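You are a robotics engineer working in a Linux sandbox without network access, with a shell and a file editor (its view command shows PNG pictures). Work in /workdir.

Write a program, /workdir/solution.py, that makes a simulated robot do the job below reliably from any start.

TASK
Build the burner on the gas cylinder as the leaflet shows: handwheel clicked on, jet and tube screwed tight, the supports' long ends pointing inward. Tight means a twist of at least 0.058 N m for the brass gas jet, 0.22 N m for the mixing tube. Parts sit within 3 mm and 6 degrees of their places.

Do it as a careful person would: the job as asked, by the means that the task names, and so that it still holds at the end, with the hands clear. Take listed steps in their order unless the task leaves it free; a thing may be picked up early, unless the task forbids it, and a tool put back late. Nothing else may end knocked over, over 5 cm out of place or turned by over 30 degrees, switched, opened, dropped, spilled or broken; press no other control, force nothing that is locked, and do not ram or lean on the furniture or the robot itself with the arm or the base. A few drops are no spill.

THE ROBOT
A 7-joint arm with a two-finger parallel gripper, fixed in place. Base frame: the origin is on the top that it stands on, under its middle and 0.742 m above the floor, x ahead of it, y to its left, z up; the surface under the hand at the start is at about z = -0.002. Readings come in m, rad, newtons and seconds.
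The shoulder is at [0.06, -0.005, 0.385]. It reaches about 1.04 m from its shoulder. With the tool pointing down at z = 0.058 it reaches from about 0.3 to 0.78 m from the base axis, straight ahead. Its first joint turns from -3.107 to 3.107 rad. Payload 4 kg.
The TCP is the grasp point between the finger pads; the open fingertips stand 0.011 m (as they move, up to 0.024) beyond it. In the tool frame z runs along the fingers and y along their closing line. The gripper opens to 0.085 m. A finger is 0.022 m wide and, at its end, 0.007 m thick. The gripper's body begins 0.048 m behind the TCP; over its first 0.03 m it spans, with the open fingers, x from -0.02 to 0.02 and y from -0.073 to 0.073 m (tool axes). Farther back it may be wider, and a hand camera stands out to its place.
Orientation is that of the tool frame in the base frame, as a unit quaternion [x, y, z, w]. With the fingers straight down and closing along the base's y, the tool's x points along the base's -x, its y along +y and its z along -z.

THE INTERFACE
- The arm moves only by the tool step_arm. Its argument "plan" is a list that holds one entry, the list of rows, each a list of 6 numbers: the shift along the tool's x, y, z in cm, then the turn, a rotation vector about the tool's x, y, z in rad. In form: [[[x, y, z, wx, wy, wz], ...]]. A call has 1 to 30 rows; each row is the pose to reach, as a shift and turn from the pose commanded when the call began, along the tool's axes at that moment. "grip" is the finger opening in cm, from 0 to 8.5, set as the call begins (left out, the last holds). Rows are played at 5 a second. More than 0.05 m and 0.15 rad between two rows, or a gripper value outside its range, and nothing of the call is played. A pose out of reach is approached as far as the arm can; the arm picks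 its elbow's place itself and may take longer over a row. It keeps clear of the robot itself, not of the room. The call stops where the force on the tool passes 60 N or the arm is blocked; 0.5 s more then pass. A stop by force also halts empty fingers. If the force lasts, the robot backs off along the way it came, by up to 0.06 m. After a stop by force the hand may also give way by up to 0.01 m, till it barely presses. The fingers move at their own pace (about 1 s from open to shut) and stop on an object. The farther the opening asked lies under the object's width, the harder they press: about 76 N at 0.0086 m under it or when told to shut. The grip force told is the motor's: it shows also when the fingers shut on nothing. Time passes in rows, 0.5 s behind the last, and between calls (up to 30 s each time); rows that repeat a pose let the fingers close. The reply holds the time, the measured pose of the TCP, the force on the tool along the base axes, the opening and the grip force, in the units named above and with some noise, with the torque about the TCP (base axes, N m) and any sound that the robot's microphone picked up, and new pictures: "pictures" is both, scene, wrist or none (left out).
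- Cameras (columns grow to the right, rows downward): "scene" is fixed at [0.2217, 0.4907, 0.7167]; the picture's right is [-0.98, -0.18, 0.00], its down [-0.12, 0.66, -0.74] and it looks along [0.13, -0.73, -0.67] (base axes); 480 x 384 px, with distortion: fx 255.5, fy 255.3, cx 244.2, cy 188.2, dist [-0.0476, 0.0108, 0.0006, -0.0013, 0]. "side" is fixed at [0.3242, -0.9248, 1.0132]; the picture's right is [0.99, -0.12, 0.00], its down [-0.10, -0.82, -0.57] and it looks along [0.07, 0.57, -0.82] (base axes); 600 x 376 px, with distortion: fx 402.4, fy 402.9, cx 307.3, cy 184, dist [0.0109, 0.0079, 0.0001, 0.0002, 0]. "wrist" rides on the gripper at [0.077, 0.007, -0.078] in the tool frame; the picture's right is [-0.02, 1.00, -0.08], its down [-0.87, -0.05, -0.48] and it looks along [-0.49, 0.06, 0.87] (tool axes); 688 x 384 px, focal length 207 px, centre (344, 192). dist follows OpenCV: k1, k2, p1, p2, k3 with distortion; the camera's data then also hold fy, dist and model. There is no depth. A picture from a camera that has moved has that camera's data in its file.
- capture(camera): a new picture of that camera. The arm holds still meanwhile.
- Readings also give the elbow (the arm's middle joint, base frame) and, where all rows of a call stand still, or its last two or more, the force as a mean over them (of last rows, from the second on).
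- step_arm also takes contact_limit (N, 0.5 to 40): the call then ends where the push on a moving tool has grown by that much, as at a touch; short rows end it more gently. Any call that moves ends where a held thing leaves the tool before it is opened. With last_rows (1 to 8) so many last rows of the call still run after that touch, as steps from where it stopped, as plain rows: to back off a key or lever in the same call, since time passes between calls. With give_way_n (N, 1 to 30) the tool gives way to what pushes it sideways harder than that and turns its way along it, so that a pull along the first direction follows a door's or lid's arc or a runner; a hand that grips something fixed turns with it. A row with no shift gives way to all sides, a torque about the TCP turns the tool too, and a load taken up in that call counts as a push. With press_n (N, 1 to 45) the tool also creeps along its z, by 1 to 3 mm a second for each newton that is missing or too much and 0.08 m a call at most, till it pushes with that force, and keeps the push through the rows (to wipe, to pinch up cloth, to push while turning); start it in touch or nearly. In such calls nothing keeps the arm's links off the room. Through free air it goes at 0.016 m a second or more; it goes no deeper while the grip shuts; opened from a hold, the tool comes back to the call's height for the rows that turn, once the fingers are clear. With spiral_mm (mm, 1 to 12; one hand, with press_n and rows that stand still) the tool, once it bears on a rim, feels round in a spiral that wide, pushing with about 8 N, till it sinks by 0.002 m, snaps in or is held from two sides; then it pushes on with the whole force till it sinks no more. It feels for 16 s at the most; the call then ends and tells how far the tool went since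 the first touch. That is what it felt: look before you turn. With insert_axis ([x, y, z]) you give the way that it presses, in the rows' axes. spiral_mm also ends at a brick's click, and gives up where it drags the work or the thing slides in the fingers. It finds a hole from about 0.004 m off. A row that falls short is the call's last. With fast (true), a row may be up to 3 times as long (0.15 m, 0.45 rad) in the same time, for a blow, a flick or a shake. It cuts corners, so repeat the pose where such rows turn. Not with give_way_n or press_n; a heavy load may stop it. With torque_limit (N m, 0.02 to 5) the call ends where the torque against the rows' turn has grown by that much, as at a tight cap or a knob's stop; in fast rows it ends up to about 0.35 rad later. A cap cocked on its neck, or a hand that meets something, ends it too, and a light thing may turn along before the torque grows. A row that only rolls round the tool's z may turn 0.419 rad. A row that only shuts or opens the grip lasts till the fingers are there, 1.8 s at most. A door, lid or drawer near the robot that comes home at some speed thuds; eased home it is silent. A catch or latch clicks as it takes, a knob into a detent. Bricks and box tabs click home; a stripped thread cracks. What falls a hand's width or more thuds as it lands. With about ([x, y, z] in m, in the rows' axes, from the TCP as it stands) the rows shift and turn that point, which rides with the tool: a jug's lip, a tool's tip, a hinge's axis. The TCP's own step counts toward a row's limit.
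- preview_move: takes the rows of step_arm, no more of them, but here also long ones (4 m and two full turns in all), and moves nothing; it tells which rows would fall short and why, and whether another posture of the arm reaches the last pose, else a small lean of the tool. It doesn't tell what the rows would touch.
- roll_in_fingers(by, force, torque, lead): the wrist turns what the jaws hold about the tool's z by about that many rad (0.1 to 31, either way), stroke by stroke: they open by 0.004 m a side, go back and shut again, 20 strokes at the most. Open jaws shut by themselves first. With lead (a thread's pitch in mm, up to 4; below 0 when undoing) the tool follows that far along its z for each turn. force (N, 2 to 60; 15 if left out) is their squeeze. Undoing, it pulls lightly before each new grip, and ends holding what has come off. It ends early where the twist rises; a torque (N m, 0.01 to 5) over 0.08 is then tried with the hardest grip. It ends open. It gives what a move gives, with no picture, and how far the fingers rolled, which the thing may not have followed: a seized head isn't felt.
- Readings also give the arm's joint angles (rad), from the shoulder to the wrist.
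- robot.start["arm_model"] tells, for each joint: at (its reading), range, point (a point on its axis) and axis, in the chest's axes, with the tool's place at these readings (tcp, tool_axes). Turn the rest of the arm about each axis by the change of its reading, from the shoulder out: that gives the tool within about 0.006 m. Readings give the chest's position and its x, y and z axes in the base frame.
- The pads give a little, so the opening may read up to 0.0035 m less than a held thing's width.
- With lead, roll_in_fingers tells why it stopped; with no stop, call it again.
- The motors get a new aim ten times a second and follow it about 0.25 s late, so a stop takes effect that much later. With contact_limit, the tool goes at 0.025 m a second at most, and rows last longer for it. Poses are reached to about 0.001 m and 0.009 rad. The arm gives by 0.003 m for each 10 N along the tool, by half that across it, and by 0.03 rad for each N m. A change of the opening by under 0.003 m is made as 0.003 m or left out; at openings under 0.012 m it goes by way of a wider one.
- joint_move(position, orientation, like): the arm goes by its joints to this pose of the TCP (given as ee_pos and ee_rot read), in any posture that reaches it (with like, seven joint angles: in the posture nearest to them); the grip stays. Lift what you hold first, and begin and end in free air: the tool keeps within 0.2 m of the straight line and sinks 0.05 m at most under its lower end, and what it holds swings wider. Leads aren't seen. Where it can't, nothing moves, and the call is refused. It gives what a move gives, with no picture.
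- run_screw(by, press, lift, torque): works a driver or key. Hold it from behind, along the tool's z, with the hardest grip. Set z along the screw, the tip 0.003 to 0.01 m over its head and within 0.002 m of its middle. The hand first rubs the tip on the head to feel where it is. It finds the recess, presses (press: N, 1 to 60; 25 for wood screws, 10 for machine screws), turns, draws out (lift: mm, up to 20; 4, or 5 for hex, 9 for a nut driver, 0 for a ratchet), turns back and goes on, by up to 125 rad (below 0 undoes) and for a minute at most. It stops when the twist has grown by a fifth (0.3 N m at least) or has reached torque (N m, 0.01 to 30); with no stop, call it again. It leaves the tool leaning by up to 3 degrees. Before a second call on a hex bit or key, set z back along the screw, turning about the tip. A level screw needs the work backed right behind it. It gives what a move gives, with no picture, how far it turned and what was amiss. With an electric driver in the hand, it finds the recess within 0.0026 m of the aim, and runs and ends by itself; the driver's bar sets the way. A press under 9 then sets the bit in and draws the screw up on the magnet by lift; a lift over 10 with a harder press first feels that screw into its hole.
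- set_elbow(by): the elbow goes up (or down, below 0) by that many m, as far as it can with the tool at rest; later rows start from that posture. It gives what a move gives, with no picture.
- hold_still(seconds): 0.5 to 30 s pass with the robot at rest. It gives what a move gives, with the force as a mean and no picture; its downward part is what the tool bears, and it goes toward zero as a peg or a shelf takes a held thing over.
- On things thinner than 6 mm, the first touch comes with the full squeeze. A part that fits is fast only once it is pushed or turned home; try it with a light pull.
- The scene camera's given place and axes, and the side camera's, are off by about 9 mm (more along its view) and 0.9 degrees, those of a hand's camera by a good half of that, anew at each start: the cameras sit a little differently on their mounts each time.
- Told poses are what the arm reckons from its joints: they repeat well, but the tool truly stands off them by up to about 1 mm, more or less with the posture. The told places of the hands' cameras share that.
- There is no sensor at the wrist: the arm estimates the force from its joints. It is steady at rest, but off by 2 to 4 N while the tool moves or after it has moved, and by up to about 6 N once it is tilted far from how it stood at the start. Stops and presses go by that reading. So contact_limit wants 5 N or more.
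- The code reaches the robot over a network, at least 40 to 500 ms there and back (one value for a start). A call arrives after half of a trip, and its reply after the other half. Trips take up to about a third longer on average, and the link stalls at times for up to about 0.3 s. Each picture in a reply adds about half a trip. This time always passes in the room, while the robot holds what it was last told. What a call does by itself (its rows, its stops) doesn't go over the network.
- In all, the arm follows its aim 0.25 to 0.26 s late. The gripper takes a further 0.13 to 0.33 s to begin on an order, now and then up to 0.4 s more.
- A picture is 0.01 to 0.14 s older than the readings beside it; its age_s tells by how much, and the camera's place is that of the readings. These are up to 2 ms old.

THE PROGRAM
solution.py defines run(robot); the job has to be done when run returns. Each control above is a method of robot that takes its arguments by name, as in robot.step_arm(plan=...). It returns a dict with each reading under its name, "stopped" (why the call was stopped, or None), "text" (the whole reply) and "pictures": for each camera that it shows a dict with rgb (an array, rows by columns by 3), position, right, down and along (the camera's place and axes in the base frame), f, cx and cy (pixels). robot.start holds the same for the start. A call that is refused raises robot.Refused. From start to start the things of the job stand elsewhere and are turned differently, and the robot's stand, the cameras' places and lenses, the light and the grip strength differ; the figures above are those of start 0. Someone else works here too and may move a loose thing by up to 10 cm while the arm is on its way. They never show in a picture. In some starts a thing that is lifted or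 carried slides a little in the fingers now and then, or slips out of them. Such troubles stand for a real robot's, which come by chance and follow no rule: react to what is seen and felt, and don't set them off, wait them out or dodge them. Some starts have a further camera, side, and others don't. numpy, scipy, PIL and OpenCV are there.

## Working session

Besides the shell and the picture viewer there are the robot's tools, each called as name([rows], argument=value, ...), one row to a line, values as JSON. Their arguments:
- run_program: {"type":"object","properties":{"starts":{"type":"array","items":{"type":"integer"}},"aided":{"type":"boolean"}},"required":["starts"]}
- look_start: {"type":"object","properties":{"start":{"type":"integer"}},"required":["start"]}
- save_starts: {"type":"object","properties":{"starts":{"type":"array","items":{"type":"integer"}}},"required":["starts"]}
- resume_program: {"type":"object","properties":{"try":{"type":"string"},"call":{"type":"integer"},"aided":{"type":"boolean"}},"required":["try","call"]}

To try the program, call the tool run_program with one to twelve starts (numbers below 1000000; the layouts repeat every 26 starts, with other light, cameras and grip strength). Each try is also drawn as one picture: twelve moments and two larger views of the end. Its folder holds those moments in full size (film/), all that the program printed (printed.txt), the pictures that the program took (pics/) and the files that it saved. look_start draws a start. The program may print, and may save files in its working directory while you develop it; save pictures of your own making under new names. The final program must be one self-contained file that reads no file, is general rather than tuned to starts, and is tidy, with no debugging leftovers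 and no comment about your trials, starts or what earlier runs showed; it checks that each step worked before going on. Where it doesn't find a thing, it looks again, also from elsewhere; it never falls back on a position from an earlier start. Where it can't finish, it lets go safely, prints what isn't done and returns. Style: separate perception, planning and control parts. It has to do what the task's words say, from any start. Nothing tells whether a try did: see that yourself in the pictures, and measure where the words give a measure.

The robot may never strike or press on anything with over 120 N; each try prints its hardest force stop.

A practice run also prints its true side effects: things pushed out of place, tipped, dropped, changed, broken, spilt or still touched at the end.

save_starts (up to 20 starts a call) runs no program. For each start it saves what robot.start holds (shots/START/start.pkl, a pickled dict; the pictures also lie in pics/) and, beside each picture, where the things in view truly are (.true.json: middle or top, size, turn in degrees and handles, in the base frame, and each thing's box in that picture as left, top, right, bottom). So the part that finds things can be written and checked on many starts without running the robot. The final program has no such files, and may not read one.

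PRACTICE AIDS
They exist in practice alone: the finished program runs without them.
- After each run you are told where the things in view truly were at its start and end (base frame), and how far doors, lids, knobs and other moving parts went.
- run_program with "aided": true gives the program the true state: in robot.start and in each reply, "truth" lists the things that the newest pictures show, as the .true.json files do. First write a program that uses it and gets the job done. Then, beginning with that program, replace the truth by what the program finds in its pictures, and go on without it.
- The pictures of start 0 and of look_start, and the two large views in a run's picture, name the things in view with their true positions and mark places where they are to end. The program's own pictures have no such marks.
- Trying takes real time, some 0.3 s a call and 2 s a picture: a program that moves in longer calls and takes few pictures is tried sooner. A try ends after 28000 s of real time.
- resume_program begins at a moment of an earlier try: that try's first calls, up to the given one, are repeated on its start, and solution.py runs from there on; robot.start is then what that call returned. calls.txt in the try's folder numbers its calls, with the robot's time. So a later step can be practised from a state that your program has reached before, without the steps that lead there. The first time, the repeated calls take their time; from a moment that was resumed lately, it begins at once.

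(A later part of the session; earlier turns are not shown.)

```bash
cd /workdir && cat src/d_views.py src/e_scene.py
```

```text
# ======================================================================================
# Perception
# ======================================================================================

EDGE_CONTRAST = 12.0  # grey levels per pixel at which an edge counts half
EDGE_BINS = 12


def tool_pose(reading):
    return pose(reading["ee_pos"], Rotation.from_quat(reading["ee_rot"]).as_matrix())


def camera_pose(picture):
    axes = np.column_stack([picture["right"], picture["down"], picture["along"]])
    return pose(picture["position"], Rotation.from_matrix(axes).as_matrix())


def blur(image, sigma):
    return cv2.GaussianBlur(image.astype(np.float32), (0, 0), sigma)


def vivid(rgb):
    """The picture with its colours doubled, so that things stand out from grain and shadows."""
    colours = rgb.astype(np.float32)
    return 2 * colours - colours.mean(axis=2, keepdims=True)


def tones_of(rgb):
    """Per pixel, as logarithms: red over green, green over blue, and brightness."""
    red, green, blue = np.log(rgb.astype(np.float32) + 8).transpose(2, 0, 1)
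    return np.dstack([red - green, green - blue, (red + green + blue) / 3])


def edge_maps(image):
    """How much of an edge each pixel shows (0 to 255), for each direction of the edge's normal."""
    smooth = blur(image, 0.6)
    gx, gy = (cv2.Sobel(smooth, cv2.CV_32F, *order) / 8 for order in ((1, 0), (0, 1)))
    xx, xy, yy = (gx * gx).sum(axis=2), (gx * gy).sum(axis=2), (gy * gy).sum(axis=2)
    maps = []
    for angle in around(EDGE_BINS).astype(np.float32):
        across = np.maximum((xx - yy) * np.cos(angle) + 2 * xy * np.sin(angle), 0)
        maps.append(blur(255 * across ** 2 / (xx + yy + 1e-3) / (xx + yy + EDGE_CONTRAST ** 2), 0.6))
    return np.array(maps).astype(np.uint8)


def edge_bin(normals):
    return np.round(azimuth(normals.T) / np.pi * EDGE_BINS).astype(int) % EDGE_BINS


class Camera:
    """Where the wrist camera sits on the hand: as told, and as measured."""

    def __init__(self, reading, picture):
        self.told_mount = inverse(tool_pose(reading)) @ camera_pose(picture)
        self.mount = self.told_mount.copy()


class View:
    """One picture of the wrist camera."""

    def __init__(self, picture, camera, gap):
        self.camera, self.gap = camera, gap
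        self.tool = camera_pose(picture) @ inverse(camera.told_mount)
        self.focal = picture["f"]
        self.centre = np.array([picture["cx"], picture["cy"]]) - 0.5
        self.rgb = np.asarray(picture["rgb"])
        self.size = np.array(self.rgb.shape[1::-1])
        self.vivid = vivid(self.rgb)
        self.tones = tones_of(blur(self.rgb, 0.7))
        self.edge_maps = edge_maps(self.vivid)

    @property
    def pose(self):
        return self.tool @ self.camera.mount

    @property
    def eye(self):
        return self.pose[:3, 3]

    def open_sight(self):
        """The pixels that the hand doesn't cover."""
        return ~self.cover([apply(self.tool, hull) for hull in finger_hulls(self.gap)])

    def cover(self, hulls, margin=2):
        """The pixels covered by convex bodies, with a margin."""
        mask = np.zeros(self.size[::-1], np.uint8)
        for hull in hulls:
            depth = (hull - self.eye) @ self.pose[:3, 2:3] - 5 * MM
            ahead = depth[:, 0] > 0
            if ahead.any():
                share = depth[ahead, None] / (depth[ahead, None] - depth[~ahead])
                cut = hull[ahead, None] * (1 - share) + hull[~ahead] * share
                pixels = self.project(np.vstack([hull[ahead], *cut]))
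                cv2.fillConvexPoly(mask, cv2.convexHull(np.round(pixels).astype(np.int32)), 1)
        return cv2.dilate(mask, np.ones((2 * margin + 1,) * 2, np.uint8)) > 0

    def past(self, things):
        """The view with these things blanked out."""
        view = copy.copy(self)
        view.open_sight = self.open_sight & ~self.cover([hull for thing in things for hull in thing.hulls()])
        return view

    def coarser(self, factor):
        """The view with the edges that a picture so many times smaller would show."""
        view = copy.copy(self)
        small = cv2.resize(self.vivid, (self.size / factor).astype(int), interpolation=cv2.INTER_AREA)
        view.edge_maps = np.array([cv2.resize(edges, self.size) for edges in edge_maps(small)])
        return view

    def project(self, points):
        local = apply(inverse(self.pose), points)
        return local[..., :2] / np.maximum(local[..., 2:], 1e-4) * self.focal + self.centre

    def cells(self, pixels):
        """Row and column indices of the pixels, clamped to the picture."""
        index = np.round(np.clip(pixels, 0, self.size - 1)).astype(int)
        return index[..., 1], index[..., 0]

    def shows(self, pixels):
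        return np.all((pixels > 3) & (pixels < self.size - 4), axis=-1) & self.open_sight[self.cells(pixels)]

    def outline(self, shape, frame, spacing=2.5):
        """Points on a shape's visible edges, about so many pixels apart, with their pixels and normals."""
        pixel = norm(self.eye - frame[:3, 3]) / self.focal
        points, directions = shape.edges(apply(np.linalg.inv(frame), self.eye), spacing * pixel)
        points = apply(frame, points)
        pixels = self.project(points)
        along = self.project(points + pixel * directions @ frame[:3, :3].T) - pixels
        broadside = norm(along) > 0.25
        return points[broadside], pixels[broadside], unit(along[broadside, ::-1] * (1, -1))

    def nearest_edges(self, pixels, normals, window):
        """How far along each normal the likeliest edge lies, in pixels, and how clear it is (0 to 1)."""
        offsets = np.arange(-window - 1, window + 1.01, 0.25)
        across = pixels[:, None] + offsets[:, None] * normals[:, None]
        along = normals[:, None, ::-1] * (1, -1)
        profile = np.mean([cv2.remap(self.vivid, (across + k * along).astype(np.float32), None, cv2.INTER_CUBIC)
                           for k in (-1, 0, 1)], axis=0)
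        slope = 4 * norm(ndimage.gaussian_filter1d(profile, 2, axis=1, order=1))
        before, here, after, offsets = slope[:, :-2], slope[:, 1:-1], slope[:, 2:], offsets[1:-1]
        peaks = (here >= before) & (here > after) & (np.abs(offsets) <= window)
        merit = peaks * here / (here + 2 * EDGE_CONTRAST) * np.exp(-(offsets / window) ** 2)
        best = np.arange(len(pixels)), merit.argmax(axis=1)
        before, here, after = before[best], here[best], after[best]
        fine = 0.125 * np.clip((before - after) / (before - 2 * here + after - 1e-6), -1, 1)
        return offsets[best[1]] + fine, peaks[best] * here ** 2 / (here ** 2 + EDGE_CONTRAST ** 2)


def slide(direction, spread):
    """A freedom of a fit: a shift of about that spread."""
    move = np.zeros((4, 4))
    move[:3, 3] = np.asarray(direction) * spread
    return move


def swing(axis, about, spread):
    """A freedom of a fit: a turn of about that spread."""
    move = np.zeros((4, 4))
    move[:3, :3] = np.cross(np.eye(3), axis) * spread
    move[:3, 3] = -move[:3, :3] @ about
    return move


def swell(about, spread):
    """A freedom of a fit: a change of size by about that share."""
    move = np.zeros((4, 4))
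    move[:3] = np.column_stack([np.eye(3), -about]) * spread
    return move


def scan(shape, frames, offsets, views, own=False):
    """Tries every frame at every offset; gives each frame's best match and its place, best first.

    own says that the shape belongs to the hand, which then doesn't count as covering it.
    """
    results = []
    for frame in frames:
        total, count = np.zeros(len(offsets)), np.zeros(len(offsets))
        for view in views:
            points, _, normals = view.outline(shape, frame, spacing=3.5)
            pixels = view.project(points + offsets[:, None])
            shown = own | view.shows(pixels)
            total += np.sum(view.edge_maps[(edge_bin(normals), *view.cells(pixels))] * shown, axis=1) / 255
            count += 0.7 * shown.sum(axis=1) + 0.3 * len(points)
        match = total / np.maximum(count, 1)
        results.append((match.max(), shifted(frame, offsets[match.argmax()])))
    return sorted(results, key=lambda result: -result[0])


def pixel_shifts(view, points, directions, moves):
    """For each move, by how many pixels it shifts the points along their directions in the picture."""
    pixels = view.project(points)
    return [np.sum((view.project(points + 1e-3 * apply(move, points)) - pixels) * directions, axis=1) / 1e-3
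            for move in moves]


def moved(frame, moves, amounts):
    return expm(np.tensordot(amounts, moves, 1)) @ frame


def edge_equations(shape, frame, view, window, moves, own=False):
    """One row for each edge point: its shift in pixels under each move, its miss, and its weight."""
    points, pixels, normals = view.outline(shape, frame)
    shown = own | view.shows(pixels)
    if not shown.any():
        return np.zeros((0, len(moves) + 2))
    return np.column_stack([*pixel_shifts(view, points[shown], normals[shown], moves),
                            *view.nearest_edges(pixels[shown], normals[shown], window)])


def robust_step(equations, window, so_far):
    """How much of each move meets the equations best, stray edges aside; all moves tend to zero."""
    rows = np.vstack(equations)
    shifts, misses, clarity = rows[:, :-2], rows[:, -2], rows[:, -1]
    step = np.zeros(len(so_far))
    for tolerance in window * np.array([2, 1, 0.6, 0.45, 0.45, 0.45]):
        weights = clarity / (1 + ((misses - shifts @ step) / tolerance) ** 2) ** 2
        step = np.linalg.solve(shifts.T @ (shifts * weights[:, None]) + np.eye(len(step)),
                               shifts.T @ (weights * misses) - so_far)
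    return step


def fit(shape, frame, views, moves, windows=(3, 2, 1.5, 1.2)):
    """Moves the frame, within the given freedoms, until the shape's edges lie on those in the views."""
    so_far = np.zeros(len(moves))
    for window in windows:
        step = robust_step([edge_equations(shape, frame, view, window, moves) for view in views], window, so_far)
        so_far += step
        frame = moved(frame, moves, step)
    return frame


def agreement(shape, frame, views, own=False):
    """The share of the shape's visible edges that the views bear out."""
    rows = np.vstack([edge_equations(shape, frame, view, 1.5, [], own) for view in views])
    return np.sum(rows[:, 1] * np.exp(-(rows[:, 0] / 0.8) ** 2)) / (len(rows) + 8)


def calibrate(camera, views, valve=None, windows=(3, 2, 2, 1.5, 1.2, 1.2)):
    """Corrects the camera's mount on the finger pads and, if given, on the valve, whose frame it returns."""
    eye = camera.mount[:3, 3]
    mount_moves = [slide(axis, 5 * MM) for axis in np.eye(3)] + [swing(axis, eye, 0.5 * DEG) for axis in np.eye(3)]
    valve_moves = [] if valve is None else valve_freedoms(valve)
    so_far = np.zeros(6 + len(valve_moves))
    for window in windows:
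        equations = []
        for view in views:
            moves = [-view.tool @ move @ inverse(view.tool) for move in mount_moves]
            fixed = [0 * move for move in valve_moves]
            rows = edge_equations(pads(view.gap), view.tool, view, window, moves + fixed, own=True)
            rows[:, -1] /= len(views)
            equations.append(rows)
            if valve is not None:
                equations.append(edge_equations(VALVE, valve, view, window, moves + valve_moves))
        step = robust_step(equations, window, so_far)
        so_far += step
        camera.mount = moved(camera.mount, mount_moves, step[:6])
        if valve is not None:
            valve = moved(valve, valve_moves, step[6:])
    return valve


def valve_freedoms(valve):
    origin = valve[:3, 3]
    return [slide(axis, 10 * MM) for axis in np.eye(3)] + [swing(EZ, origin, 5 * DEG), swell(origin, 0.03)]


def calibrate_on_pads(camera, views):
    """A first correction of the camera's mount, from where the pads appear."""
    offsets = lattice(*[(axis, 14 * MM, 1 * MM) for axis in camera.mount[:3, :2].T],
                      (camera.mount[:3, 2], 18 * MM, 2 * MM))
    found = []
    for view in views:
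        match, frame = scan(pads(view.gap), [view.tool], offsets @ view.tool[:3, :3].T, [view], own=True)[0]
        found.append(apply(inverse(view.tool), frame[:3, 3]))
    camera.mount = shifted(camera.mount, -np.median(found, axis=0))
    calibrate(camera, views)


class Thing:
    """Something in the room, with the room to leave round it; a part on the burner has its seat."""

    def __init__(self, shape, frame, margin=0.0, part=None, seat=None):
        self.shape, self.frame, self.margin, self.part, self.seat = shape, frame, margin, part, seat

    @property
    def middle(self):
        return apply(self.frame, self.shape.middle)

    def hulls(self):
        return [apply(self.frame, hull) for hull in self.shape.hulls]

    def distance(self, points):
        return self.shape.distance(apply(inverse(self.frame), points)) - self.margin

    def hides(self, points, eye):
        local = inverse(self.frame)
        return self.shape.hides(apply(local, points), apply(local, eye))


class Palette:
    """The colours of the wooden table and of the dull room in this light, and cues measured against them."""

    def __init__(self, views):
        tones = np.vstack([view.tones[view.open_sight][::7] for view in views])
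        hues = tones[tones[:, 2] > np.percentile(tones[:, 2], 15), :2]
        warmth = hues @ (2, 1)
        self.room, self.table = (np.median(hues[np.abs(warmth - level) < 0.05], axis=0)
                                 for level in np.percentile(warmth, (15, 95)))
        for _ in range(5):
            wooden = self.woodiness(hues) > WOOD_SHARE
            self.room, self.table = np.median(hues[~wooden], axis=0), np.median(hues[wooden], axis=0)

    def woodiness(self, tones):
        """0 for the room's colour, 1 for the table's."""
        way = (self.table - self.room) * (4, 1)
        return (tones[..., :2] - self.room) @ way / ((self.table - self.room) @ way)

    def likeness(self, colour, tones, ground):
        """How much the tones look like this colour against a wooden ground, from 0 to 1."""
        redder, yellower, lighter = (tones - ground).transpose(2, 0, 1)
        dull = ramp(self.woodiness(tones), 0.75, 0.4)
        cues = {"red": ramp(redder, 0.15, 0.4),
                "brass": np.maximum(ramp(yellower - 0.8 * redder, 0.03, 0.25), 0.7 * ramp(lighter, 0.1, 0.5)),
                "steel": dull,
                "black": dull * ramp(lighter, 0.15, -0.15),
                "wood": ramp(norm(np.dstack([2 * redder, 2 * yellower, np.maximum(lighter, 0)])), 0.06, 0.2)}
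        return cues[colour] * ramp(self.woodiness(ground), 0.5, 0.75)


class Chart:
    """A square grid over the table, on which level planes are drawn as seen from straight above."""

    def __init__(self, middle, reach, cell):
        self.corner, self.cell, self.count = np.asarray(middle)[:2] - reach, cell, int(2 * reach / cell)

    def points(self, cells, height):
        """The points at (column, row) cells."""
        flat = self.corner + np.asarray(cells) * self.cell
        return np.concatenate([flat, np.full(flat.shape[:-1] + (1,), height)], axis=-1)

    def cells(self, points):
        """Row and column indices of the points, clamped to the chart."""
        index = np.clip(np.round((points[..., :2] - self.corner) / self.cell), 0, self.count - 1).astype(int)
        return index[..., 1], index[..., 0]

    def grid(self, height):
        return self.points(np.dstack(np.meshgrid(*[np.arange(self.count)] * 2)), height)

    @staticmethod
    def draw(view, image, grid):
        """The image laid on a grid of points, and which of them the view shows."""
        pixels = view.project(grid)
        return cv2.remap(image.astype(np.float32), pixels.astype(np.float32), None, cv2.INTER_LINEAR), view.shows(pixels)

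    def peaks(self, response, spacing, count, height):
        """The points with the strongest response, at least a spacing apart."""
        tops = (response > 0) & (response == ndimage.maximum_filter(response, int(2 * spacing / self.cell) + 1))
        order = np.argsort(-response[tops])[:count]
        return self.points(np.argwhere(tops)[order, ::-1], height), response[tops][order]


WOOD_SHARE = 0.6
ROOM = Chart((0, 0), 1.4, 10 * MM)


def wood_votes(views, palette, height):
    """For each cell of the room's chart: 1 where the views show wood behind it, -1 where they don't."""
    total = count = 0
    for view in views:
        wood, shown = ROOM.draw(view, palette.woodiness(view.tones) > WOOD_SHARE, ROOM.grid(height))
        total, count = total + (2 * wood - 1) * shown, count + shown
    return total / np.maximum(count, 1)


def stencil(outline, rim):
    """A filter for the room's chart that wants no wood inside an outline, and wood in a rim round it."""
    reach = (np.ceil((np.abs(outline).max() + rim[1]) / ROOM.cell) + 0.6) * ROOM.cell
    distance = polygon_distance(Chart((0, 0), reach, ROOM.cell).grid(0.0)[..., :2] + 0.6 * ROOM.cell, outline)
    inside, beside = distance < 0, (distance > rim[0]) & (distance < rim[1])
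    return beside / beside.sum() - 2 * inside / inside.sum()


def find_table(views, palette):
    """The corners of the table top under the robot, counter-clockwise."""
    votes, floor = wood_votes(views, palette, 0.0), ROOM.grid(0.0)[..., :2]
    tries = []
    for angle in around(120)[:60]:
        outline = TABLE_TOP @ rotation(angle * EZ)[:2, :2].T
        response = cv2.filter2D(votes, -1, -stencil(outline, (0, 0.1)), borderType=cv2.BORDER_CONSTANT)
        response *= polygon_distance(floor, outline) < 0
        tries.append((response.max(), outline + floor.reshape(-1, 2)[response.argmax()]))
    near = polygon_distance(floor, max(tries, key=first)[1]) < 0.03
    top = ndimage.binary_opening(near & (votes > 0), iterations=3)
    return cv2.boxPoints(cv2.minAreaRect(floor[top].astype(np.float32))).astype(float)


def find_cylinder(views, palette, table):
    """The valve's frame, roughly, or None."""
    body, floor = 0.08 * np.column_stack([np.cos(around(16)), np.sin(around(16))]), ROOM.grid(0.0)
    response = cv2.filter2D(wood_votes(views, palette, 0.09), -1, stencil(body, (0.04, 0.08)))
    response *= (polygon_distance(floor[..., :2], table) < -0.08) & (norm(floor) > 0.2)
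    offsets = lattice((EX, 57 * MM, 3 * MM), (EY, 57 * MM, 3 * MM), (EZ, 30 * MM, 7.5 * MM))
    rings = scan(RING, map(pose, ROOM.peaks(response, 0.05, 8, (FLANGE_HEIGHT - 8) * MM)[0]), offsets, views)
    for _, ring in rings[:2]:
        offsets = lattice((EX, 4 * MM, 2 * MM), (EY, 4 * MM, 2 * MM), (EZ, 6 * MM, 6 * MM))
        match, frame = scan(VALVE, [turned(ring, angle * EZ) for angle in around(120)], offsets, views)[0]
        if match > 0.21:
            return fit(VALVE, frame, views, valve_freedoms(frame))
    return None


def measure_valve(camera, views, valve):
    """The valve's frame from views all round it, which also correct the camera's mount; None if it isn't there."""
    offsets = lattice((EX, 12 * MM, 2 * MM), (EY, 12 * MM, 2 * MM), (EZ, 27 * MM, 3 * MM))
    sizes = [sized(rigid(valve), scale) for scale in np.arange(0.93, 1.08, 0.02)]
    results = [(0.3, None, camera.mount)]
    for _, frame in scan(VALVE, sizes, offsets, views)[2::-1]:
        frame = calibrate(camera, views, frame)
        results.append((agreement(VALVE, frame, views), frame, camera.mount))
    _, valve, camera.mount = max(results, key=first)
    return valve


def wood_share(shape, frame, views, palette):
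    """The share of the shape that would lie where the views show the bare table."""
    wooden = []
    for view in views:
        pixels = view.project(apply(frame, shape.filling))
        wooden.extend(palette.woodiness(view.tones[view.cells(pixels[view.shows(pixels)])]) > WOOD_SHARE)
    return np.mean(wooden) if wooden else 1.0


def find_leaflet(views, palette, table, things):
    """The frame of the leaflet's stand, or None."""
    votes, floor = wood_votes(views, palette, 0.0), ROOM.grid(0.0)
    votes[polygon_distance(floor[..., :2], table) > 0] *= 0.4
    for thing in things:
        votes[thing.distance(floor + 0.08 * EZ) < 0.02] = 0.5
    footprint = np.array(rectangle(-0.2, 0.2, -0.09, 0.09))
    tries = []
    for angle in around(72)[:36]:
        turn = rotation(angle * EZ)
        response = cv2.filter2D(votes, -1, stencil(footprint @ turn[:2, :2].T, (0.015, 0.04)))
        tries += [(strength, pose(spot, turn)) for spot, strength in zip(*ROOM.peaks(response, 0.05, 2, 0.0))]

    def fitted(frame, windows):
        origin = frame[:3, 3]
        moves = [slide(EX, 0.03), slide(EY, 0.03), slide(EZ, 2 * MM), swing(EZ, origin, 8 * DEG), swell(origin, 0.01)]
        frame = fit(LEAFLET, frame, views, moves, windows)
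        growth = 0.5 * min(size_of(frame) - 1, 0.06)  # counts for the sheet's edge against the border printed on it
        return agreement(LEAFLET, frame, views) - wood_share(LEAFLET, frame, views, palette) + growth, frame

    frames = [sized(turned(frame, angle * EZ), 1.06) for _, frame in sorted(tries, key=first)[-8:] for angle in around(2)]
    _, rough = max((fitted(frame, (16, 12, 8, 5, 3, 2)) for frame in frames), key=first)
    frames = [rough @ expm(swell(-0.09 * EY, scale - size_of(rough))) for scale in np.arange(0.88, 1.13, 0.03)]
    merit, frame = max((fitted(frame, (8, 5, 3, 2)) for frame in frames), key=first)
    return frame if merit > 0.0 else None
```

```bash
cd /workdir && cat src/h_known.py src/i_find.py
```

```text
class Scene:
    """What is known of the room."""

    def __init__(self):
        self.things = [Thing(ROBOT_STAND, pose())]
        self.palette = self.table = self.bounds = self.valve = None
        self.level = 0.0  # the table's height
        self.clarity = 1.0  # how well a thing in plain sight agrees with the pictures of this camera
        self.floor = 0.3  # the hand stays above this height, which is lowered once the tall things are known
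        self.headroom = 0.0  # and this much higher on its longer ways

    def set_table(self, table):
        """Walls may stand at the table's edges, so the arm stays over the table or its own base."""
        base = np.array([(0.02 * EX + 0.13 * heading(angle))[:2] for angle in around(12)])
        self.table = table
        self.bounds = cv2.convexHull(np.vstack([inset(table, 0.01), base]).astype(np.float32))[:, 0].astype(float)

    def all(self, part):
        return [thing for thing in self.things if thing.part is part]

    def loose(self, part=None):
        """The parts, of one kind or of all, that aren't on a seat."""
        return [thing for thing in self.things if thing.part and part in (None, thing.part) and not thing.seat]

    def forget(self, things):
        self.things = [thing for thing in self.things if thing not in things]

    def put(self, part, frame, seat=None):
        """Notes a part in this frame, in place of what its seat held."""
        self.forget([thing for thing in self.things if seat and thing.seat is seat])
        self.things.append(Thing(part.shape, frame, part=part, seat=seat))
        return self.things[-1]

    def distance(self, points, ignored=None, sight=0.1):
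        """How far the points are from the things and the walls; things beyond the sight may be passed over."""
        distances = -polygon_distance(points[:, :2], self.bounds)
        for thing in self.things:
            near = norm(points - thing.middle) < thing.shape.reach + sight
            if thing is not ignored and near.any():
                distances[near] = np.minimum(distances[near], thing.distance(points[near]))
        return distances

    def relief(self, grid):
        """The height of the first surface below each point of a grid."""
        points = grid.reshape(-1, 3).copy()
        falling = np.arange(len(points))
        while len(falling):
            room = np.minimum(self.distance(points[falling]), points[falling, 2] - self.level)
            points[falling, 2] -= np.where(room > 0.5 * MM, np.clip(room, 1.5 * MM, 0.05), room)
            falling = falling[room > 0.5 * MM]
        return points[:, 2].reshape(grid.shape[:-1])

    def hides(self, points, eye):
        """For each point, whether a thing other than those at the point stands between it and the eye."""
        return np.any([thing.hides(points, eye) & (thing.distance(points) > 0) & (norm(thing.middle - points) > 0.02)
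                       for thing in self.things], axis=0)


LIKELY = 0.38  # the merit from which a thing counts as seen
CERTAIN = 0.5
REACH = 1.15  # nothing is looked for beyond this distance from the robot


def resting_moves(frame, shape):
    """The freedoms of a thing that rests on a level face."""
    return [slide(EX, 5 * MM), slide(EY, 5 * MM), slide(EZ, 0.5 * MM), swing(EZ, apply(frame, shape.middle), 10 * DEG)]


def free_moves(frame, shape):
    middle = apply(frame, shape.middle)
    return [slide(axis, 5 * MM) for axis in np.eye(3)] + [swing(axis, middle, 5 * DEG) for axis in np.eye(3)]


def best_fit(shape, frames, views, freedoms):
    """The agreement and the frame of the best fit that starts from one of the frames."""
    fitted = [fit(shape, frame, views, freedoms(frame, shape)) for frame in frames]
    return max(((agreement(shape, frame, views), frame) for frame in fitted), key=first)


def best_views(views, points):
    """The three nearest views that show most of the points."""
    showing = [view for view in views if view.shows(view.project(points)).mean() > 0.5]
    return sorted(showing, key=lambda view: norm(view.eye - points[0]))[:3]


def surroundings(rgb, radius):
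    """The tones that the picture would have without things of up to this radius in pixels."""
    return tones_of(cv2.medianBlur(np.ascontiguousarray(rgb), 2 * int(min(1.2 * radius + 8, 120)) + 1))


class Search:
    """Looks in a set of views for one more part of a kind, past the things that the scene already holds."""

    def __init__(self, scene, views, part):
        self.scene, self.part, self.shape = scene, part, part.shape
        others = [thing for thing in scene.things if thing.part not in (part, *TRAY_TOPS) or thing.seat]
        self.views = [view.past(others) for view in views]
        self.chart = Chart(scene.valve[:3, 3], 0.75, 2.5 * MM)
        self.grid = self.chart.grid(scene.level + 0.01)
        self.radius = self.shape.reach / self.chart.cell

    def plan(self):
        """The table as seen from straight above, and which cells were seen; the others get the table's colour."""
        total = weights = 0
        for view in self.views:
            rgb, shown = self.chart.draw(view, view.rgb, self.grid)
            drop, distance = view.eye[2] - self.scene.level, norm(self.grid - view.eye)
            weight = (shown & (distance < 2.2 * drop)) * (drop / distance ** 2) ** 3
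            total, weights = total + rgb * weight[..., None], weights + weight
        rgb, seen = (total / np.maximum(weights, 1e-9)[..., None]).astype(np.uint8), weights > 0
        wooden = seen & (self.scene.palette.woodiness(tones_of(rgb)) > WOOD_SHARE)
        rgb[~seen] = (blur(rgb * wooden[..., None], 25) / (blur(wooden, 25)[..., None] + 1e-6))[~seen]
        return rgb, seen

    def cue(self, rgb, seen):
        return seen * self.scene.palette.likeness(self.part.colour, tones_of(rgb), surroundings(rgb, self.radius))

    def patches(self, rgb, seen):
        """For each cell, how much it looks like the middle of a patch of the part's size and colour."""
        cue = self.cue(rgb, seen)
        inner, outer = (blur(cue, share * self.radius) / (blur(seen, share * self.radius) + 0.1) for share in (0.4, 1.1))
        return inner - outer

    def stamp(self, maps, offsets):
        """For each cell, the mean of the maps, each read at its offset from the cell."""
        cells = np.round(offsets / self.chart.cell).astype(int)
        return sum(np.roll(values, (-row, -column), axis=(0, 1)) for values, (column, row, _) in zip(maps, cells)) / len(cells)

    def outlines(self, rgb, seen):
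        """For each cell, how well the edges round it match the outline of the part lying flat."""
        edges = edge_maps(2 * vivid(rgb)) * ndimage.binary_erosion(seen) / np.float32(255)
        best = 0
        for frame in self.part.lying(EZ, np.zeros(3), size_of(self.scene.valve), 48):
            points, directions = self.shape.edges(apply(inverse(frame), 2 * EZ), 0.015)
            bins = edge_bin(np.cross(directions @ frame[:3, :3].T, EZ))
            best = np.maximum(best, self.stamp([edges[k] for k in bins], apply(frame, points)))
        return best - 0.15

    def strokes(self, rgb, seen):
        """For each cell, how well the part lying there would be filled with thin strokes of its colour."""
        thin = blur(ndimage.white_tophat(self.cue(rgb, seen), 11), 1.5)
        best = 0
        for up in self.part.rests:
            for frame in self.part.lying(up, np.zeros(3), size_of(self.scene.valve), 36):
                best = np.maximum(best, self.stamp(itertools.repeat(thin), apply(frame, self.shape.filling[::6])))
        return best

    def lies(self, spot):
        """The frames in which the part may lie at a spot: a list for each of its faces and for each surface."""
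        scale = size_of(self.scene.valve)
        trays = [thing.part for thing in self.scene.things
                 if thing.part in TRAY_TOPS and thing.distance(spot[None])[0] < 0.01]
        return [self.part.lying(up, spot + height * scale * EZ, scale, 24 if self.part.round else 72)
                for up in self.part.rests for height in [0] + [TRAY_TOPS[tray] for tray in trays]]

    def guesses(self):
        """The lies that the part may be near, place by place, the likeliest first."""
        for block in self.scene.all(BLOCK) if self.part is SUPPORT else ():
            leans = [pose(BLOCK_TOP * MM * EZ, rotation(angle * EZ) @ rotation(-3 * DEG * EY)) for angle in around(2)]
            yield [[block.frame @ slot @ lean for lean in leans] for slot in SLOTS]
        sign = self.patches if self.part.round else self.outlines if self.part in TRAY_TOPS else self.strokes
        response = sign(*self.plan())
        response *= ramp(polygon_distance(self.grid[..., :2], self.scene.table), 0, -0.05) * (norm(self.grid) < REACH)
        spots, strengths = self.chart.peaks(response, self.shape.reach, 6, self.scene.level)
        yield from map(self.lies, spots[strengths > 0.1])

    def colour_match(self, thing, views):
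        """How much more of the part's colour the views show inside the thing's outline than round it."""
        matches = []
        for view in views:
            inside = view.cover(thing.hulls(), 0)
            radius = np.sqrt(inside.sum() / np.pi)
            rim = view.cover(thing.hulls(), 2 + int(0.3 * radius)) & ~view.cover(thing.hulls(), 1)
            cue = self.scene.palette.likeness(self.part.colour, view.tones, surroundings(view.rgb, 1.4 * radius))
            shares = [cue[area & view.open_sight].sum() / (1 + np.sum(area & view.open_sight)) for area in (inside, rim)]
            matches.append(shares[0] - shares[1])
        return np.mean(matches)

    def match(self, frames):
        """How well the views bear out the part near one of these frames, and the thing that it then is."""
        points = apply(frames[0], self.shape.filling)
        views = best_views(self.views, points)
        if not views:
            return 0.0, None
        step, reach = 1.3 * norm(views[0].eye - points[0]) / views[0].focal, min(7 * MM + 0.4 * self.shape.reach, 0.02)
        scanned = scan(self.shape, frames, lattice((EX, reach, step), (EY, reach, step)), views)
        edges, frame = best_fit(self.shape, [frame for _, frame in scanned[:4]], views, resting_moves)
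        leaning = best_fit(self.shape, [frame], views, free_moves)
        if leaning[0] > edges + 0.1:
            edges, frame = leaning
        if np.mean(self.scene.distance(apply(frame, self.shape.filling)) < MM) > 0.4:
            return 0.0, None
        sunk = max(self.scene.level - apply(frame, self.shape.corners)[:, 2].min(), 0)
        thing = Thing(self.shape, shifted(frame, sunk * EZ), part=self.part)
        return 0.7 * edges + 0.3 * self.colour_match(thing, views), thing

    def find(self):
        """The thing, or None."""
        best = (LIKELY, None)
        for lies in self.guesses():
            best = max(best, *map(self.match, lies), key=first)
            if best[0] > CERTAIN:
                break
        return best[1]


def find_perched(scene, views, part, perch):
    """The merit and the thing of a part that has come to rest, in any attitude, on top of another thing."""
    shape, step = part.shape, 0.13 * part.shape.reach
    chart = Chart(perch.middle, 0.09 + shape.reach, 2 * MM)
    relief = scene.relief(chart.grid(scene.level + 0.35))
    spots = lattice((EX, 0.09, step), (EY, 0.09, step))
    spots = spots[norm(spots) < min(perch.shape.reach, 0.09)] + perch.middle * (1, 1, 0)
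    coarse = [view.coarser(max(step * view.focal / norm(view.eye - perch.frame[:3, 3]) / 1.3, 1)) for view in views]
    tries = []
    for frame in part.tumbled(size_of(scene.valve)):
        body = apply(frame, np.vstack([shape.corners[::2], shape.filling[::2]]))
        rises = np.max(relief[chart.cells(spots[:, None] + body)] - body[:, 2], axis=1)
        tries += scan(shape, [frame], spots + np.outer(rises, EZ), coarse)
    frames = [fit(shape, frame, views, free_moves(frame, shape), windows=(5, 4, 3))
              for _, frame in sorted(tries, key=first)[-12:]]
    merit, frame = best_fit(shape, frames, views, free_moves)
    return merit, Thing(shape, frame, part=part)


def take_stock(scene, views):
    """Looks afresh for everything loose."""
    scene.forget(scene.loose())
    for rank, part in enumerate(KIT):
        if len(scene.all(part)) <= KIT[:rank].count(part):
            scene.things += filter(None, [Search(scene, views, part).find()])


def look_again(scene, views, thing):
    """Brings a thing and the parts next to it up to date; gives the thing as it is now, or None."""
    near = [other for other in scene.loose() if norm(other.middle - thing.middle) < 0.15 and other.part not in TRAY_TOPS]
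    current = None
    for other in sorted(near, key=lambda other: KIT.index(other.part)):
        scene.forget([other])
        found = Search(scene, views, other.part).find()
        scene.things += filter(None, [found or other is not thing and other])
        current = found if other is thing else current
    return current


def across(view, point):
    """Two directions across the line of sight to the point."""
    return axes_from(point - view.eye, view.pose[:3, 0]).T[:2]


def final_sighting(part, frame, view):
    """The part's frame as a view from just before the grasp corrects it, or None if it isn't there."""
    sideways = across(view, apply(frame, part.shape.middle))
    _, found = scan(part.shape, [frame], lattice(*[(way, 3 * MM, 0.75 * MM) for way in sideways]), [view])[0]
    found = fit(part.shape, found, [view], [slide(way, 2 * MM) for way in sideways], windows=(2, 1.5, 1.2))
    return found if agreement(part.shape, found, [view]) > 0.25 else None


def frame_in_hand(part, frame, view):
    """Where a held part is in the tool frame, given where it should be: it may have slid or swung between the pads."""
    x, y, z = view.tool[:3, :3].T
    pinch, expected = apply(view.tool, (fingertip(view.gap) - 6 * MM) * EZ), view.tool @ frame
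    upward = unit(EZ - y * y[2])

    def freedoms(slip):
        return lambda *_: [slide(x, 0.7 * MM), slide(y, 0.3 * MM), slide(z, 0.7 * MM), slide(upward, slip),
                           swing(x, pinch, 0.5 * DEG), swing(y, pinch, slip / 0.05), swing(z, pinch, 0.5 * DEG)]

    stayed = best_fit(part.shape, [expected], [view], freedoms(1 * MM))
    swung = [turned(expected, angle * DEG * y, pinch) for angle in range(-30, 31, 5)]
    scanned = scan(part.shape, swung, lattice((x, 2 * MM, MM), (upward, 12 * MM, MM)), [view])
    slipped = best_fit(part.shape, [frame for _, frame in scanned[:3]], [view], freedoms(4 * MM))
    return inverse(view.tool) @ (slipped if slipped[0] > stayed[0] + 0.22 else stayed)[1]


def shows_through(thing, valve, views):
    """How well the views bear out those edges of the valve that the thing would cover."""
    matches = [0.0]
    for view in views:
        points, pixels, normals = view.outline(VALVE, valve, spacing=1.5)
        covered = thing.hides(points, view.eye) & view.shows(pixels)
        if covered.any():
            misses, clarity = view.nearest_edges(pixels[covered], normals[covered], 1.5)
            matches.extend(clarity * np.exp(-(misses / 0.8) ** 2))
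    return np.mean(matches)


def frame_on_burner(part, home, views, scene):
    """The frame of a part that sits on its place or askew over it, or None."""
    x, y, z = rigid(home)[:3, :3].T
    match, frame = best_fit(part.shape, [shifted(home, rise * MM * z) for rise in (0, 3, 6)], views, free_moves)
    if match < 0.7 * scene.clarity:
        leans = [np.zeros(3)] + [tilt * DEG * (x * np.cos(angle) + y * np.sin(angle))
                                 for tilt in (10, 20) for angle in around(8)]
        scanned = scan(part.shape, [shifted(turned(home, lean), part.stroke / 2 * z) for lean in leans],
                       lattice((x, 6 * MM, 2 * MM), (y, 6 * MM, 2 * MM), (z, part.stroke / 2 + 4 * MM, 2 * MM)), views)
        askew = best_fit(part.shape, [frame for _, frame in scanned[:4]], views, free_moves)
        if askew[0] > match + 0.1:
            match, frame = askew
    too_warm = part.colour == "black" and wood_share(part.shape, frame, views, scene.palette) > 0.45
    too_deep = difference(home, frame)[0] @ z < -4 * MM
    bare_stud = part is JET and shows_through(Thing(part.shape, frame), scene.valve, views) > 0.8 * scene.clarity
    return None if match < 0.56 * scene.clarity or too_warm or too_deep or bare_stud else frame
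```

```bash
cd /workdir && cat src/k_kin.py src/l_plan.py
```

```text
# ======================================================================================
# Planning
# ======================================================================================

class Kinematics:
    """The arm's chain, built from the model that the robot reports."""

    def __init__(self, start):
        model = start["arm_model"]
        chest = np.array(start["chest position"])
        self.rest = np.array(model["at"])
        self.low, self.high = np.array(model["range"]).T
        self.points = np.array(model["point"]) + chest
        self.axes = unit(model["axis"])
        tool_axes = Rotation.from_matrix(np.array(model["tool_axes"]).T).as_matrix()
        self.tool = pose(np.array(model["tcp"]) + chest, tool_axes)
        self.shoulder = self.points[1]
        self.upper_arm = norm(self.points[3] - self.points[1])
        self.forearm = norm(self.points[5] - self.points[3])
        self.hand = norm(self.tool[:3, 3] - self.points[5])

    def chain(self, joints):
        """The tool's pose, and a point on each joint's axis with its direction."""
        turn, shift = np.eye(3), np.zeros(3)
        points, axes = np.empty((7, 3)), np.empty((7, 3))
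        for k in range(7):
            points[k], axes[k] = turn @ self.points[k] + shift, turn @ self.axes[k]
            turn = turn @ rotation(self.axes[k] * (joints[k] - self.rest[k]))
            shift = points[k] - turn @ self.points[k]
        return pose(shift, turn) @ self.tool, points, axes

    def follow(self, target, seed):
        """The joint angles near the seed that reach the target with the upper arm's roll kept, or None."""
        joints = np.array(seed, float)
        for _ in range(25 if self.elbow_angle(target) else 0):
            tool, points, axes = self.chain(joints)
            shift, turn = difference(tool, target)
            error = np.r_[shift, 0.3 * turn]
            if norm(error) < 0.3 * MM:
                return joints if self.margin(joints) > 0.03 else None
            jacobian = np.vstack([np.cross(axes, tool[:3, 3] - points).T, 0.3 * axes.T]) * (1, 1, 0, 1, 1, 1, 1)
            step = jacobian.T @ np.linalg.solve(jacobian @ jacobian.T + 1e-5 * np.eye(6), error)
            joints += step * min(1.0, 0.5 / np.abs(step).max())
        return None

    def margin(self, joints):
        """How far the joints are from the nearest end of their ranges."""
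        return min((joints - self.low).min(), (self.high - joints).min())

    def elbow_angle(self, target):
        """The bend of the elbow that the target asks for, or None beyond its range."""
        reach = norm(target[:3, 3] - self.hand * target[:3, 2] - self.shoulder)
        cosine = (reach ** 2 - self.upper_arm ** 2 - self.forearm ** 2) / (2 * self.upper_arm * self.forearm)
        return np.arccos(cosine) if np.cos(self.high[3] - 0.04) < cosine < np.cos(0.35) else None

    def postures(self, target, roll=0.0):
        """The elbow-up postures that reach the target, one for each way the wrist can bend.

        A roll of the upper arm below 0 leans the elbow to the right, which it must near the pole on the robot's left.
        """
        elbow = self.elbow_angle(target)
        if elbow is None:
            return []
        wrist = target[:3, 3] - self.hand * target[:3, 2] - self.shoulder
        lean = np.arctan2(norm(wrist[:2]), wrist[2]) - np.arctan2(
            self.forearm * np.sin(elbow), self.upper_arm + self.forearm * np.cos(elbow))
        found = []
        for side in (1, -1):
            joints = np.array([azimuth(wrist), lean, 0, elbow, 0, 0, 0])
            tool, _, axes = self.chain(joints)
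            hinge = side * unit(np.cross(tool[:3, 2], target[:3, 2]))
            joints[4] = np.arctan2(np.cross(axes[5], hinge) @ axes[4], axes[5] @ hinge)
            joints[5] = side * angle_between(tool[:3, 2], target[:3, 2])
            tool, _, axes = self.chain(joints)
            joints[6] = difference(tool, target)[1] @ axes[6]
            joints[2] = min(roll, -0.7 * ramp(azimuth(wrist), 0.8, 1.3))
            found.append(self.follow(target, joints))
        return sorted((joints for joints in found if joints is not None), key=lambda joints: abs(joints[4]))


class Setback(Exception):
    """A step didn't work; the message says what was seen or felt."""


Hold = collections.namedtuple("Hold", "part grip frame")  # frame: the part in the tool frame
Berth = collections.namedtuple("Berth", "cost frame way free loaded")  # postures just off the part's frame
Transfer = collections.namedtuple("Transfer", "cost hold pick place")

WIDE_OPEN = 0.085
GRIP_PLAY = 14 * MM  # how much wider than a part the fingers come and go
STANDOFF = 0.05  # where the straight approach to a part begins
STEEPEST = 66 * DEG
PAD_HALF_WIDTH = 11 * MM
ARM_RADIUS = 0.055
ELBOW_RADIUS = 0.072
SIGHT_LINE = unit((-0.38, -0.04, 0.92))  # from the camera, between the open fingers, in the tool frame
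JOINT_LEVERS = np.array([0.8, 0.8, 0.6, 0.6, 0.3, 0.33, 0.1])


@functools.cache
def hand_points(gap_mm):
    """Points all over the hand, in the tool frame, and the room that each of them wants."""
    hulls = finger_hulls(gap_mm * MM) + WRIST_HULLS
    points = np.vstack(hulls + [np.linspace(a, b, 5) for hull in hulls for a, b in itertools.combinations(hull, 2)])
    margins = 0.5 * MM + 0.025 * (fingertip(gap_mm * MM) - points[:, 2])
    cells = np.where(margins < 0.9 * MM, 3 * MM, 12 * MM)[:, None]
    kept = np.unique(np.round(points / cells) * cells, axis=0, return_index=True)[1]
    return points[kept], margins[kept]


def backed(tool, distance):
    return tool @ pose(-distance * EZ)


def width_of(hold):
    return hold.grip.width * size_of(hold.frame)


def opening_for(hold):
    return min(width_of(hold) + hold.grip.skew + GRIP_PLAY, WIDE_OPEN)


def least_cost(hold, frames):
    """What it costs at least to hold a part like this in one of the frames: for the grip and the hand's tilt."""
    rises = (np.array(frames) @ inverse(hold.frame))[:, 2]
    tilts = np.arccos(np.clip(-rises[:, 2], -1, 1))
    return hold.grip.cost + np.min((tilts / (40 * DEG)) ** 2 + (rises[:, 1] / 0.25) ** 2)


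def shortest_way(postures, clear, toll):
    """The stops on the cheapest way from the first posture to the second that is clear throughout, or None."""
    postures = np.array(postures[:2] + list(filter(clear, postures[2:])))
    lengths = np.abs(postures[:, None] - postures).max(axis=2) + list(map(toll, postures))

    @functools.cache
    def blocked(leg):
        a, b = postures[list(leg)]
        count = 2 + int(norm((a - b) * JOINT_LEVERS) / 0.015)
        scattered = np.argsort((np.arange(count) - count // 2) * 0.618 % 1)
        return not all(map(clear, np.linspace(a, b, count)[scattered]))

    while True:
        totals, onward = dijkstra(lengths, indices=1, return_predecessors=True)
        if np.isinf(totals[0]):
            return None
        way = [0]
        while way[-1] != 1:
            way.append(onward[way[-1]])
        leg = next(filter(blocked, itertools.pairwise(way)), None)
        if leg is None:
            return list(postures[way[1:]])
        lengths[leg] = lengths[leg[::-1]] = np.inf


def hold_with(part, scale, grip, axes, lean):
    """The hold with these tool axes (in the part's frame); a leaning hand pinches with its pads' lower corners."""
    aside = max(PAD_HALF_WIDTH - grip.reach / max(2 * abs(np.sin(lean)), 1e-6), 0)
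    depth = (grip.reach * scale - (PAD_HALF_WIDTH - aside) * abs(np.sin(lean))) / np.cos(lean)
    on_pad = np.array([-np.sign(lean) * aside, 0, fingertip(grip.width * scale) - depth])
    return Hold(part, grip, pose(on_pad, axes.T * scale) @ pose(-grip.point))


def fouls_part(hold):
    """Whether the hand would meet the part elsewhere than at the pinch."""
    shut, wide = width_of(hold) + hold.grip.skew, opening_for(hold)
    for gap, back, least in ((shut, 0, -1.5 * MM), (wide, 0, MM), (wide, 0.02, MM)):
        points = apply(inverse(hold.frame), hand_points(round(gap / MM))[0] - back * EZ)
        if hold.part.shape.distance(points).min() < least:
            return True
    return False


def holds(thing):
    """Each hold that can be had on the thing as it lies, with the frames of the thing that allow it."""
    spins = thing.part.spins(thing.frame)
    for grip, side, angle in itertools.product(thing.part.grips, (1, -1), around(40)):
        line = side * grip.line
        approach = rotation(angle * line) @ unit(np.cross(line, EY if line[0] else EX))
        axes = np.column_stack([np.cross(line, approach), line, approach])
        by_lean = collections.defaultdict(list)
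        for frame in spins:
            rises = rigid(frame)[2, :3] @ axes
            if -rises[2] > np.cos(STEEPEST) and abs(rises[1]) < 0.55:
                by_lean[round(np.arctan2(rises[0], -rises[2]) / (3 * DEG))].append(frame)
        for lean, frames in by_lean.items():
            yield hold_with(thing.part, size_of(thing.frame), grip, axes, lean * 3 * DEG), frames


class Planner:
    """Chooses postures, routes and grasps that keep clear of what the scene holds."""

    def __init__(self, kinematics, scene):
        self.kinematics, self.scene = kinematics, scene
        self.variety = 0.0  # raised after a setback, so that the next try is made another way
        self.chance = np.random.default_rng(0)

    def whim(self):
        return self.variety * self.chance.random()

    def room(self, joints, gap, hold=None, ignored=None, headroom=0.0):
        """How much room each point of the arm has to spare."""
        tool, pivots, _ = self.kinematics.chain(joints)
        hand, margins = hand_points(round(gap / MM))
        arm = np.vstack([np.linspace(apply(tool, -0.18 * EZ), pivots[5], 4), np.linspace(pivots[5], pivots[3], 8),
                         np.linspace(pivots[3], pivots[1], 11)[1:7]])
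        load = apply(tool @ hold.frame, hold.part.shape.corners) if hold else np.zeros((0, 3))
        points = np.vstack([apply(tool, hand), arm, load])
        distances = np.minimum(self.scene.distance(points, ignored), points[:, 2] - self.scene.floor - headroom)
        girths = np.where(norm(arm - pivots[3]) < MM, ELBOW_RADIUS, ARM_RADIUS)
        return distances - np.r_[margins, girths, np.zeros(len(load))]

    def strain(self, joints):
        """A cost for postures near the ends of the joints' ranges, or with the wrist straight or wound up."""
        return (ramp(self.kinematics.margin(joints), 0.4, 0) + ramp(abs(joints[5]), 0.45, 0.1)
                + 0.3 * abs(joints[4]) + 0.03 * abs(joints[6]))

    def waypoints(self, joints):
        """Postures that may lie on the way to or from this one: above it, behind it, aside, and drawn in."""
        tool = self.kinematics.chain(joints)[0]
        offsets = [height * EZ for height in (0.05, 0.12, 0.2, 0.3)] + [-0.08 * tool[:3, 2]]
        offsets += [0.1 * heading(angle) + height * EZ for angle in around(4) for height in (0.04, 0.22)]
        near = [self.kinematics.follow(shifted(tool, offset), joints) for offset in offsets]
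        reared = [joints - angle * np.eye(7)[1] for angle in (0.15, 0.35)]
        drawn_in = [np.r_[joints[0], 0.15, 0, 1.35, wrist, joints[6]] for wrist in (joints[4:6], (0, 1.4))]
        return [posture for posture in near + reared + drawn_in if posture is not None]

    def route(self, start, goal, gap, hold):
        """The postures to pass through, ending with the goal; farther from its ends, a route keeps more room."""
        ends = np.array([self.kinematics.chain(joints)[0][:3, 3] for joints in (start, goal)])
        spare = np.array([self.room(joints, gap, hold).min() for joints in (start, goal)]) - 2 * MM

        def roomy(ample, joints):
            offsets = ends - self.kinematics.chain(joints)[0][:3, 3]
            headroom = np.clip(norm(offsets[:, :2]).min() - 0.06, 0, self.scene.headroom)
            return self.room(joints, gap, hold, headroom=headroom).min() > min(ample, *(spare + 0.15 * norm(offsets)))

        def toll(joints):
            """Each stop takes time, and a load shouldn't be lifted higher than need be."""
            rise = self.kinematics.chain(joints)[0][2, 3] - ends[:, 2].max()
            return 0.3 + (5 * max(rise, 0) if hold else 0)

        postures = [start, goal, *self.waypoints(start), *self.waypoints(goal)]
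        for ample in (30 * MM, 12 * MM, 3 * MM):
            if stops := shortest_way(postures, functools.partial(roomy, ample), toll):
                return stops
        raise Setback("there is no clear way for the arm")

    def lookouts(self, joints, camera, point, distance, slant, earlier=(), apart=0.0):
        """Postures that show a point from about this slant, seen from it apart from the earlier views; best first."""
        now = self.kinematics.chain(joints)[0]
        leans = [np.zeros(3)] + [tilt * DEG * heading(angle) for tilt in (18, 36, 54) for angle in around(10)]
        choices = []
        for lean, roll in itertools.product(leans, around(12)):
            axes = rotation(lean) @ axes_from(-EZ, heading(roll))
            sight = axes @ SIGHT_LINE
            tool = pose(point - distance * sight - axes @ camera.mount[:3, 3], axes)
            if all(angle_between(sight, point - view.eye) > apart for view in earlier):
                cost = (norm(lean) / (40 * DEG)) ** 2 + ((angle_between(sight, -EZ) - slant) / (15 * DEG)) ** 2
                choices.append((cost + 0.2 * norm((axes - now[:3, :3]).ravel()) + self.whim(), tool))
        found = []
        for cost, tool in sorted(choices, key=first):
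            for posture in self.kinematics.postures(tool):
                if (not self.scene.hides(point[None], apply(tool, camera.mount[:3, 3]))[0]
                        and self.room(posture, WIDE_OPEN, headroom=self.scene.headroom / 4).min() > 0.015):
                    found.append((cost + self.strain(posture) + 0.25 * np.abs(posture - joints).max(), posture))
            if len(found) >= 10:
                break
        return [posture for _, posture in sorted(found, key=first)]

    def berth(self, hold, frame, way, ignored, roll=0.0):
        """How the hand gets to a part in this frame, empty along its fingers and loaded along the way; or None."""
        tool, shut, wide = frame @ inverse(hold.frame), width_of(hold), opening_for(hold)
        if apply(tool, hand_points(round(wide / MM))[0])[:, 2].min() < self.scene.floor:
            return None
        steps = [(tool, wide), (tool, shut), (shifted(tool, way / 2), shut), (backed(tool, STANDOFF / 2), wide),
                 (backed(tool, STANDOFF), wide), (shifted(tool, way), shut)]
        for posture in self.kinematics.postures(tool, roll):
            cost, postures = least_cost(hold, [frame]) + self.whim(), []
            for target, gap in steps:
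                joints = self.kinematics.follow(target, posture)
                room = None if joints is None else self.room(joints, gap, ignored=ignored)
                if room is None or room.min() < 0:
                    break
                cost += (self.strain(joints) + np.sum(ramp(room, 0.025, 0) ** 2) / 40) / len(steps)
                postures.append(joints)
            else:
                return Berth(cost, frame, way, *postures[-2:])
        return None

    def best_berth(self, hold, frames, way, ignored):
        berths = (self.berth(hold, frame, way, ignored) for frame in frames
                  if angle_between((frame @ inverse(hold.frame))[:3, 2], -EZ) < STEEPEST)
        return min(filter(None, berths), key=first, default=None)

    def way_off(self, thing):
        """The shift that takes a thing clear of its seat, or up from the table and out from under the cylinder."""
        if thing.seat:
            return unit(thing.frame[:3, 2]) * (thing.part.stroke + 0.025)
        outward = (thing.middle - self.scene.valve[:3, 3]) * (1, 1, 0)
        low = thing.middle[2] < self.scene.level + 0.04
        return STANDOFF * EZ + low * max(0.145 - norm(outward), 0) * unit(outward)

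    def options(self, thing):
        """Each hold on the thing, with its least cost and a function that works out its berth when first asked."""

        def berth(hold, frames):
            return not fouls_part(hold) and self.best_berth(hold, frames, self.way_off(thing), thing)

        return [(least_cost(hold, frames), hold, functools.cache(functools.partial(berth, hold, frames)))
                for hold, frames in holds(thing)]

    def transfer(self, options, goal, ignored):
        """The best of the options that takes a thing to where the goal is, in one hold; or None."""
        frames = goal.part.spins(goal.frame)
        choices = [(least + least_cost(hold, frames), hold, pick) for least, hold, pick in options
                   if hold.grip.fits or not goal.seat]
        best = None
        for least, hold, pick in sorted(choices, key=first):
            if best and least > best.cost - 0.5:
                break
            if place := pick() and self.best_berth(hold, frames, self.way_off(goal), ignored):
                found = Transfer(pick().cost + place.cost, hold, pick(), place)
                best = min(best or found, found, key=first)
        return best

    def fitting(self, thing, seat):
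        """The transfer of the thing straight onto its seat, or None."""
        goal = Thing(thing.shape, self.scene.valve @ seat.start, part=thing.part, seat=seat)
        return self.transfer(self.options(thing), goal, thing)

    def free_spots(self, ignored):
        """A few roomy spots on the table within easy reach."""
        points = ROOM.grid(self.scene.level + 0.01)
        easy = np.abs(norm(points[..., :2]) - 0.55) < 0.17
        merit = np.zeros(easy.shape)
        merit[easy] = np.minimum(self.scene.distance(points[easy], ignored, 0.2), 0.2)
        merit[easy] -= 0.2 * np.abs(norm(points[easy, :2]) - 0.55)
        return ROOM.peaks(merit, 0.06, 4, self.scene.level)[0]

    def detour(self, thing, seat):
        """A transfer to a free spot, where the thing lies fit to be put on, or at least on a better face."""
        part, options = thing.part, self.options(thing)
        lies_on = np.argmin([angle_between(up, thing.frame[2, :3]) for up in part.rests])
        for (rank, up), spot in itertools.product(enumerate(part.rests), self.free_spots(thing)):
            for frame in sorted(part.lying(up, spot, size_of(thing.frame), 8), key=lambda frame: frame[:3, 2] @ spot):
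                laid = Thing(part.shape, frame, part=part)
                there = self.transfer(options, laid, thing)
                if there and (rank < lies_on or self.fitting(laid, seat)):
                    return there
        return None

    def resting_places(self, hold, tool):
        """Berths for laying the held part on a free spot: on one of its faces, or else just as it is held."""
        part = hold.part
        for up, spot in itertools.product([*part.rests, unit((tool @ hold.frame)[2, :3])], self.free_spots(None)):
            frames = [spun for frame in part.lying(up, spot, size_of(hold.frame), 4) for spun in part.spins(frame)]
            yield from filter(None, [self.best_berth(hold, frames, STANDOFF * EZ, None)])

    def screwing(self, thing):
        """The hold from straight above and its berth, with wrist and elbow wound back for turning clockwise."""
        part = thing.part
        hold = hold_with(part, size_of(thing.frame), part.grips[0], axes_from(-EZ, EX), 0.0)
        berths = filter(None, (self.berth(hold, frame, STANDOFF * EZ, thing, roll)
                               for frame in part.spins(thing.frame) for roll in (-0.6, 0.0)))
        berth = min(berths, key=lambda berth: berth.cost + berth.free[2] + abs(berth.free[6] - 1.3), default=None)
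        if berth is None:
            raise Setback(f"the hand can't get over the {part.name}")
        return hold, berth
```

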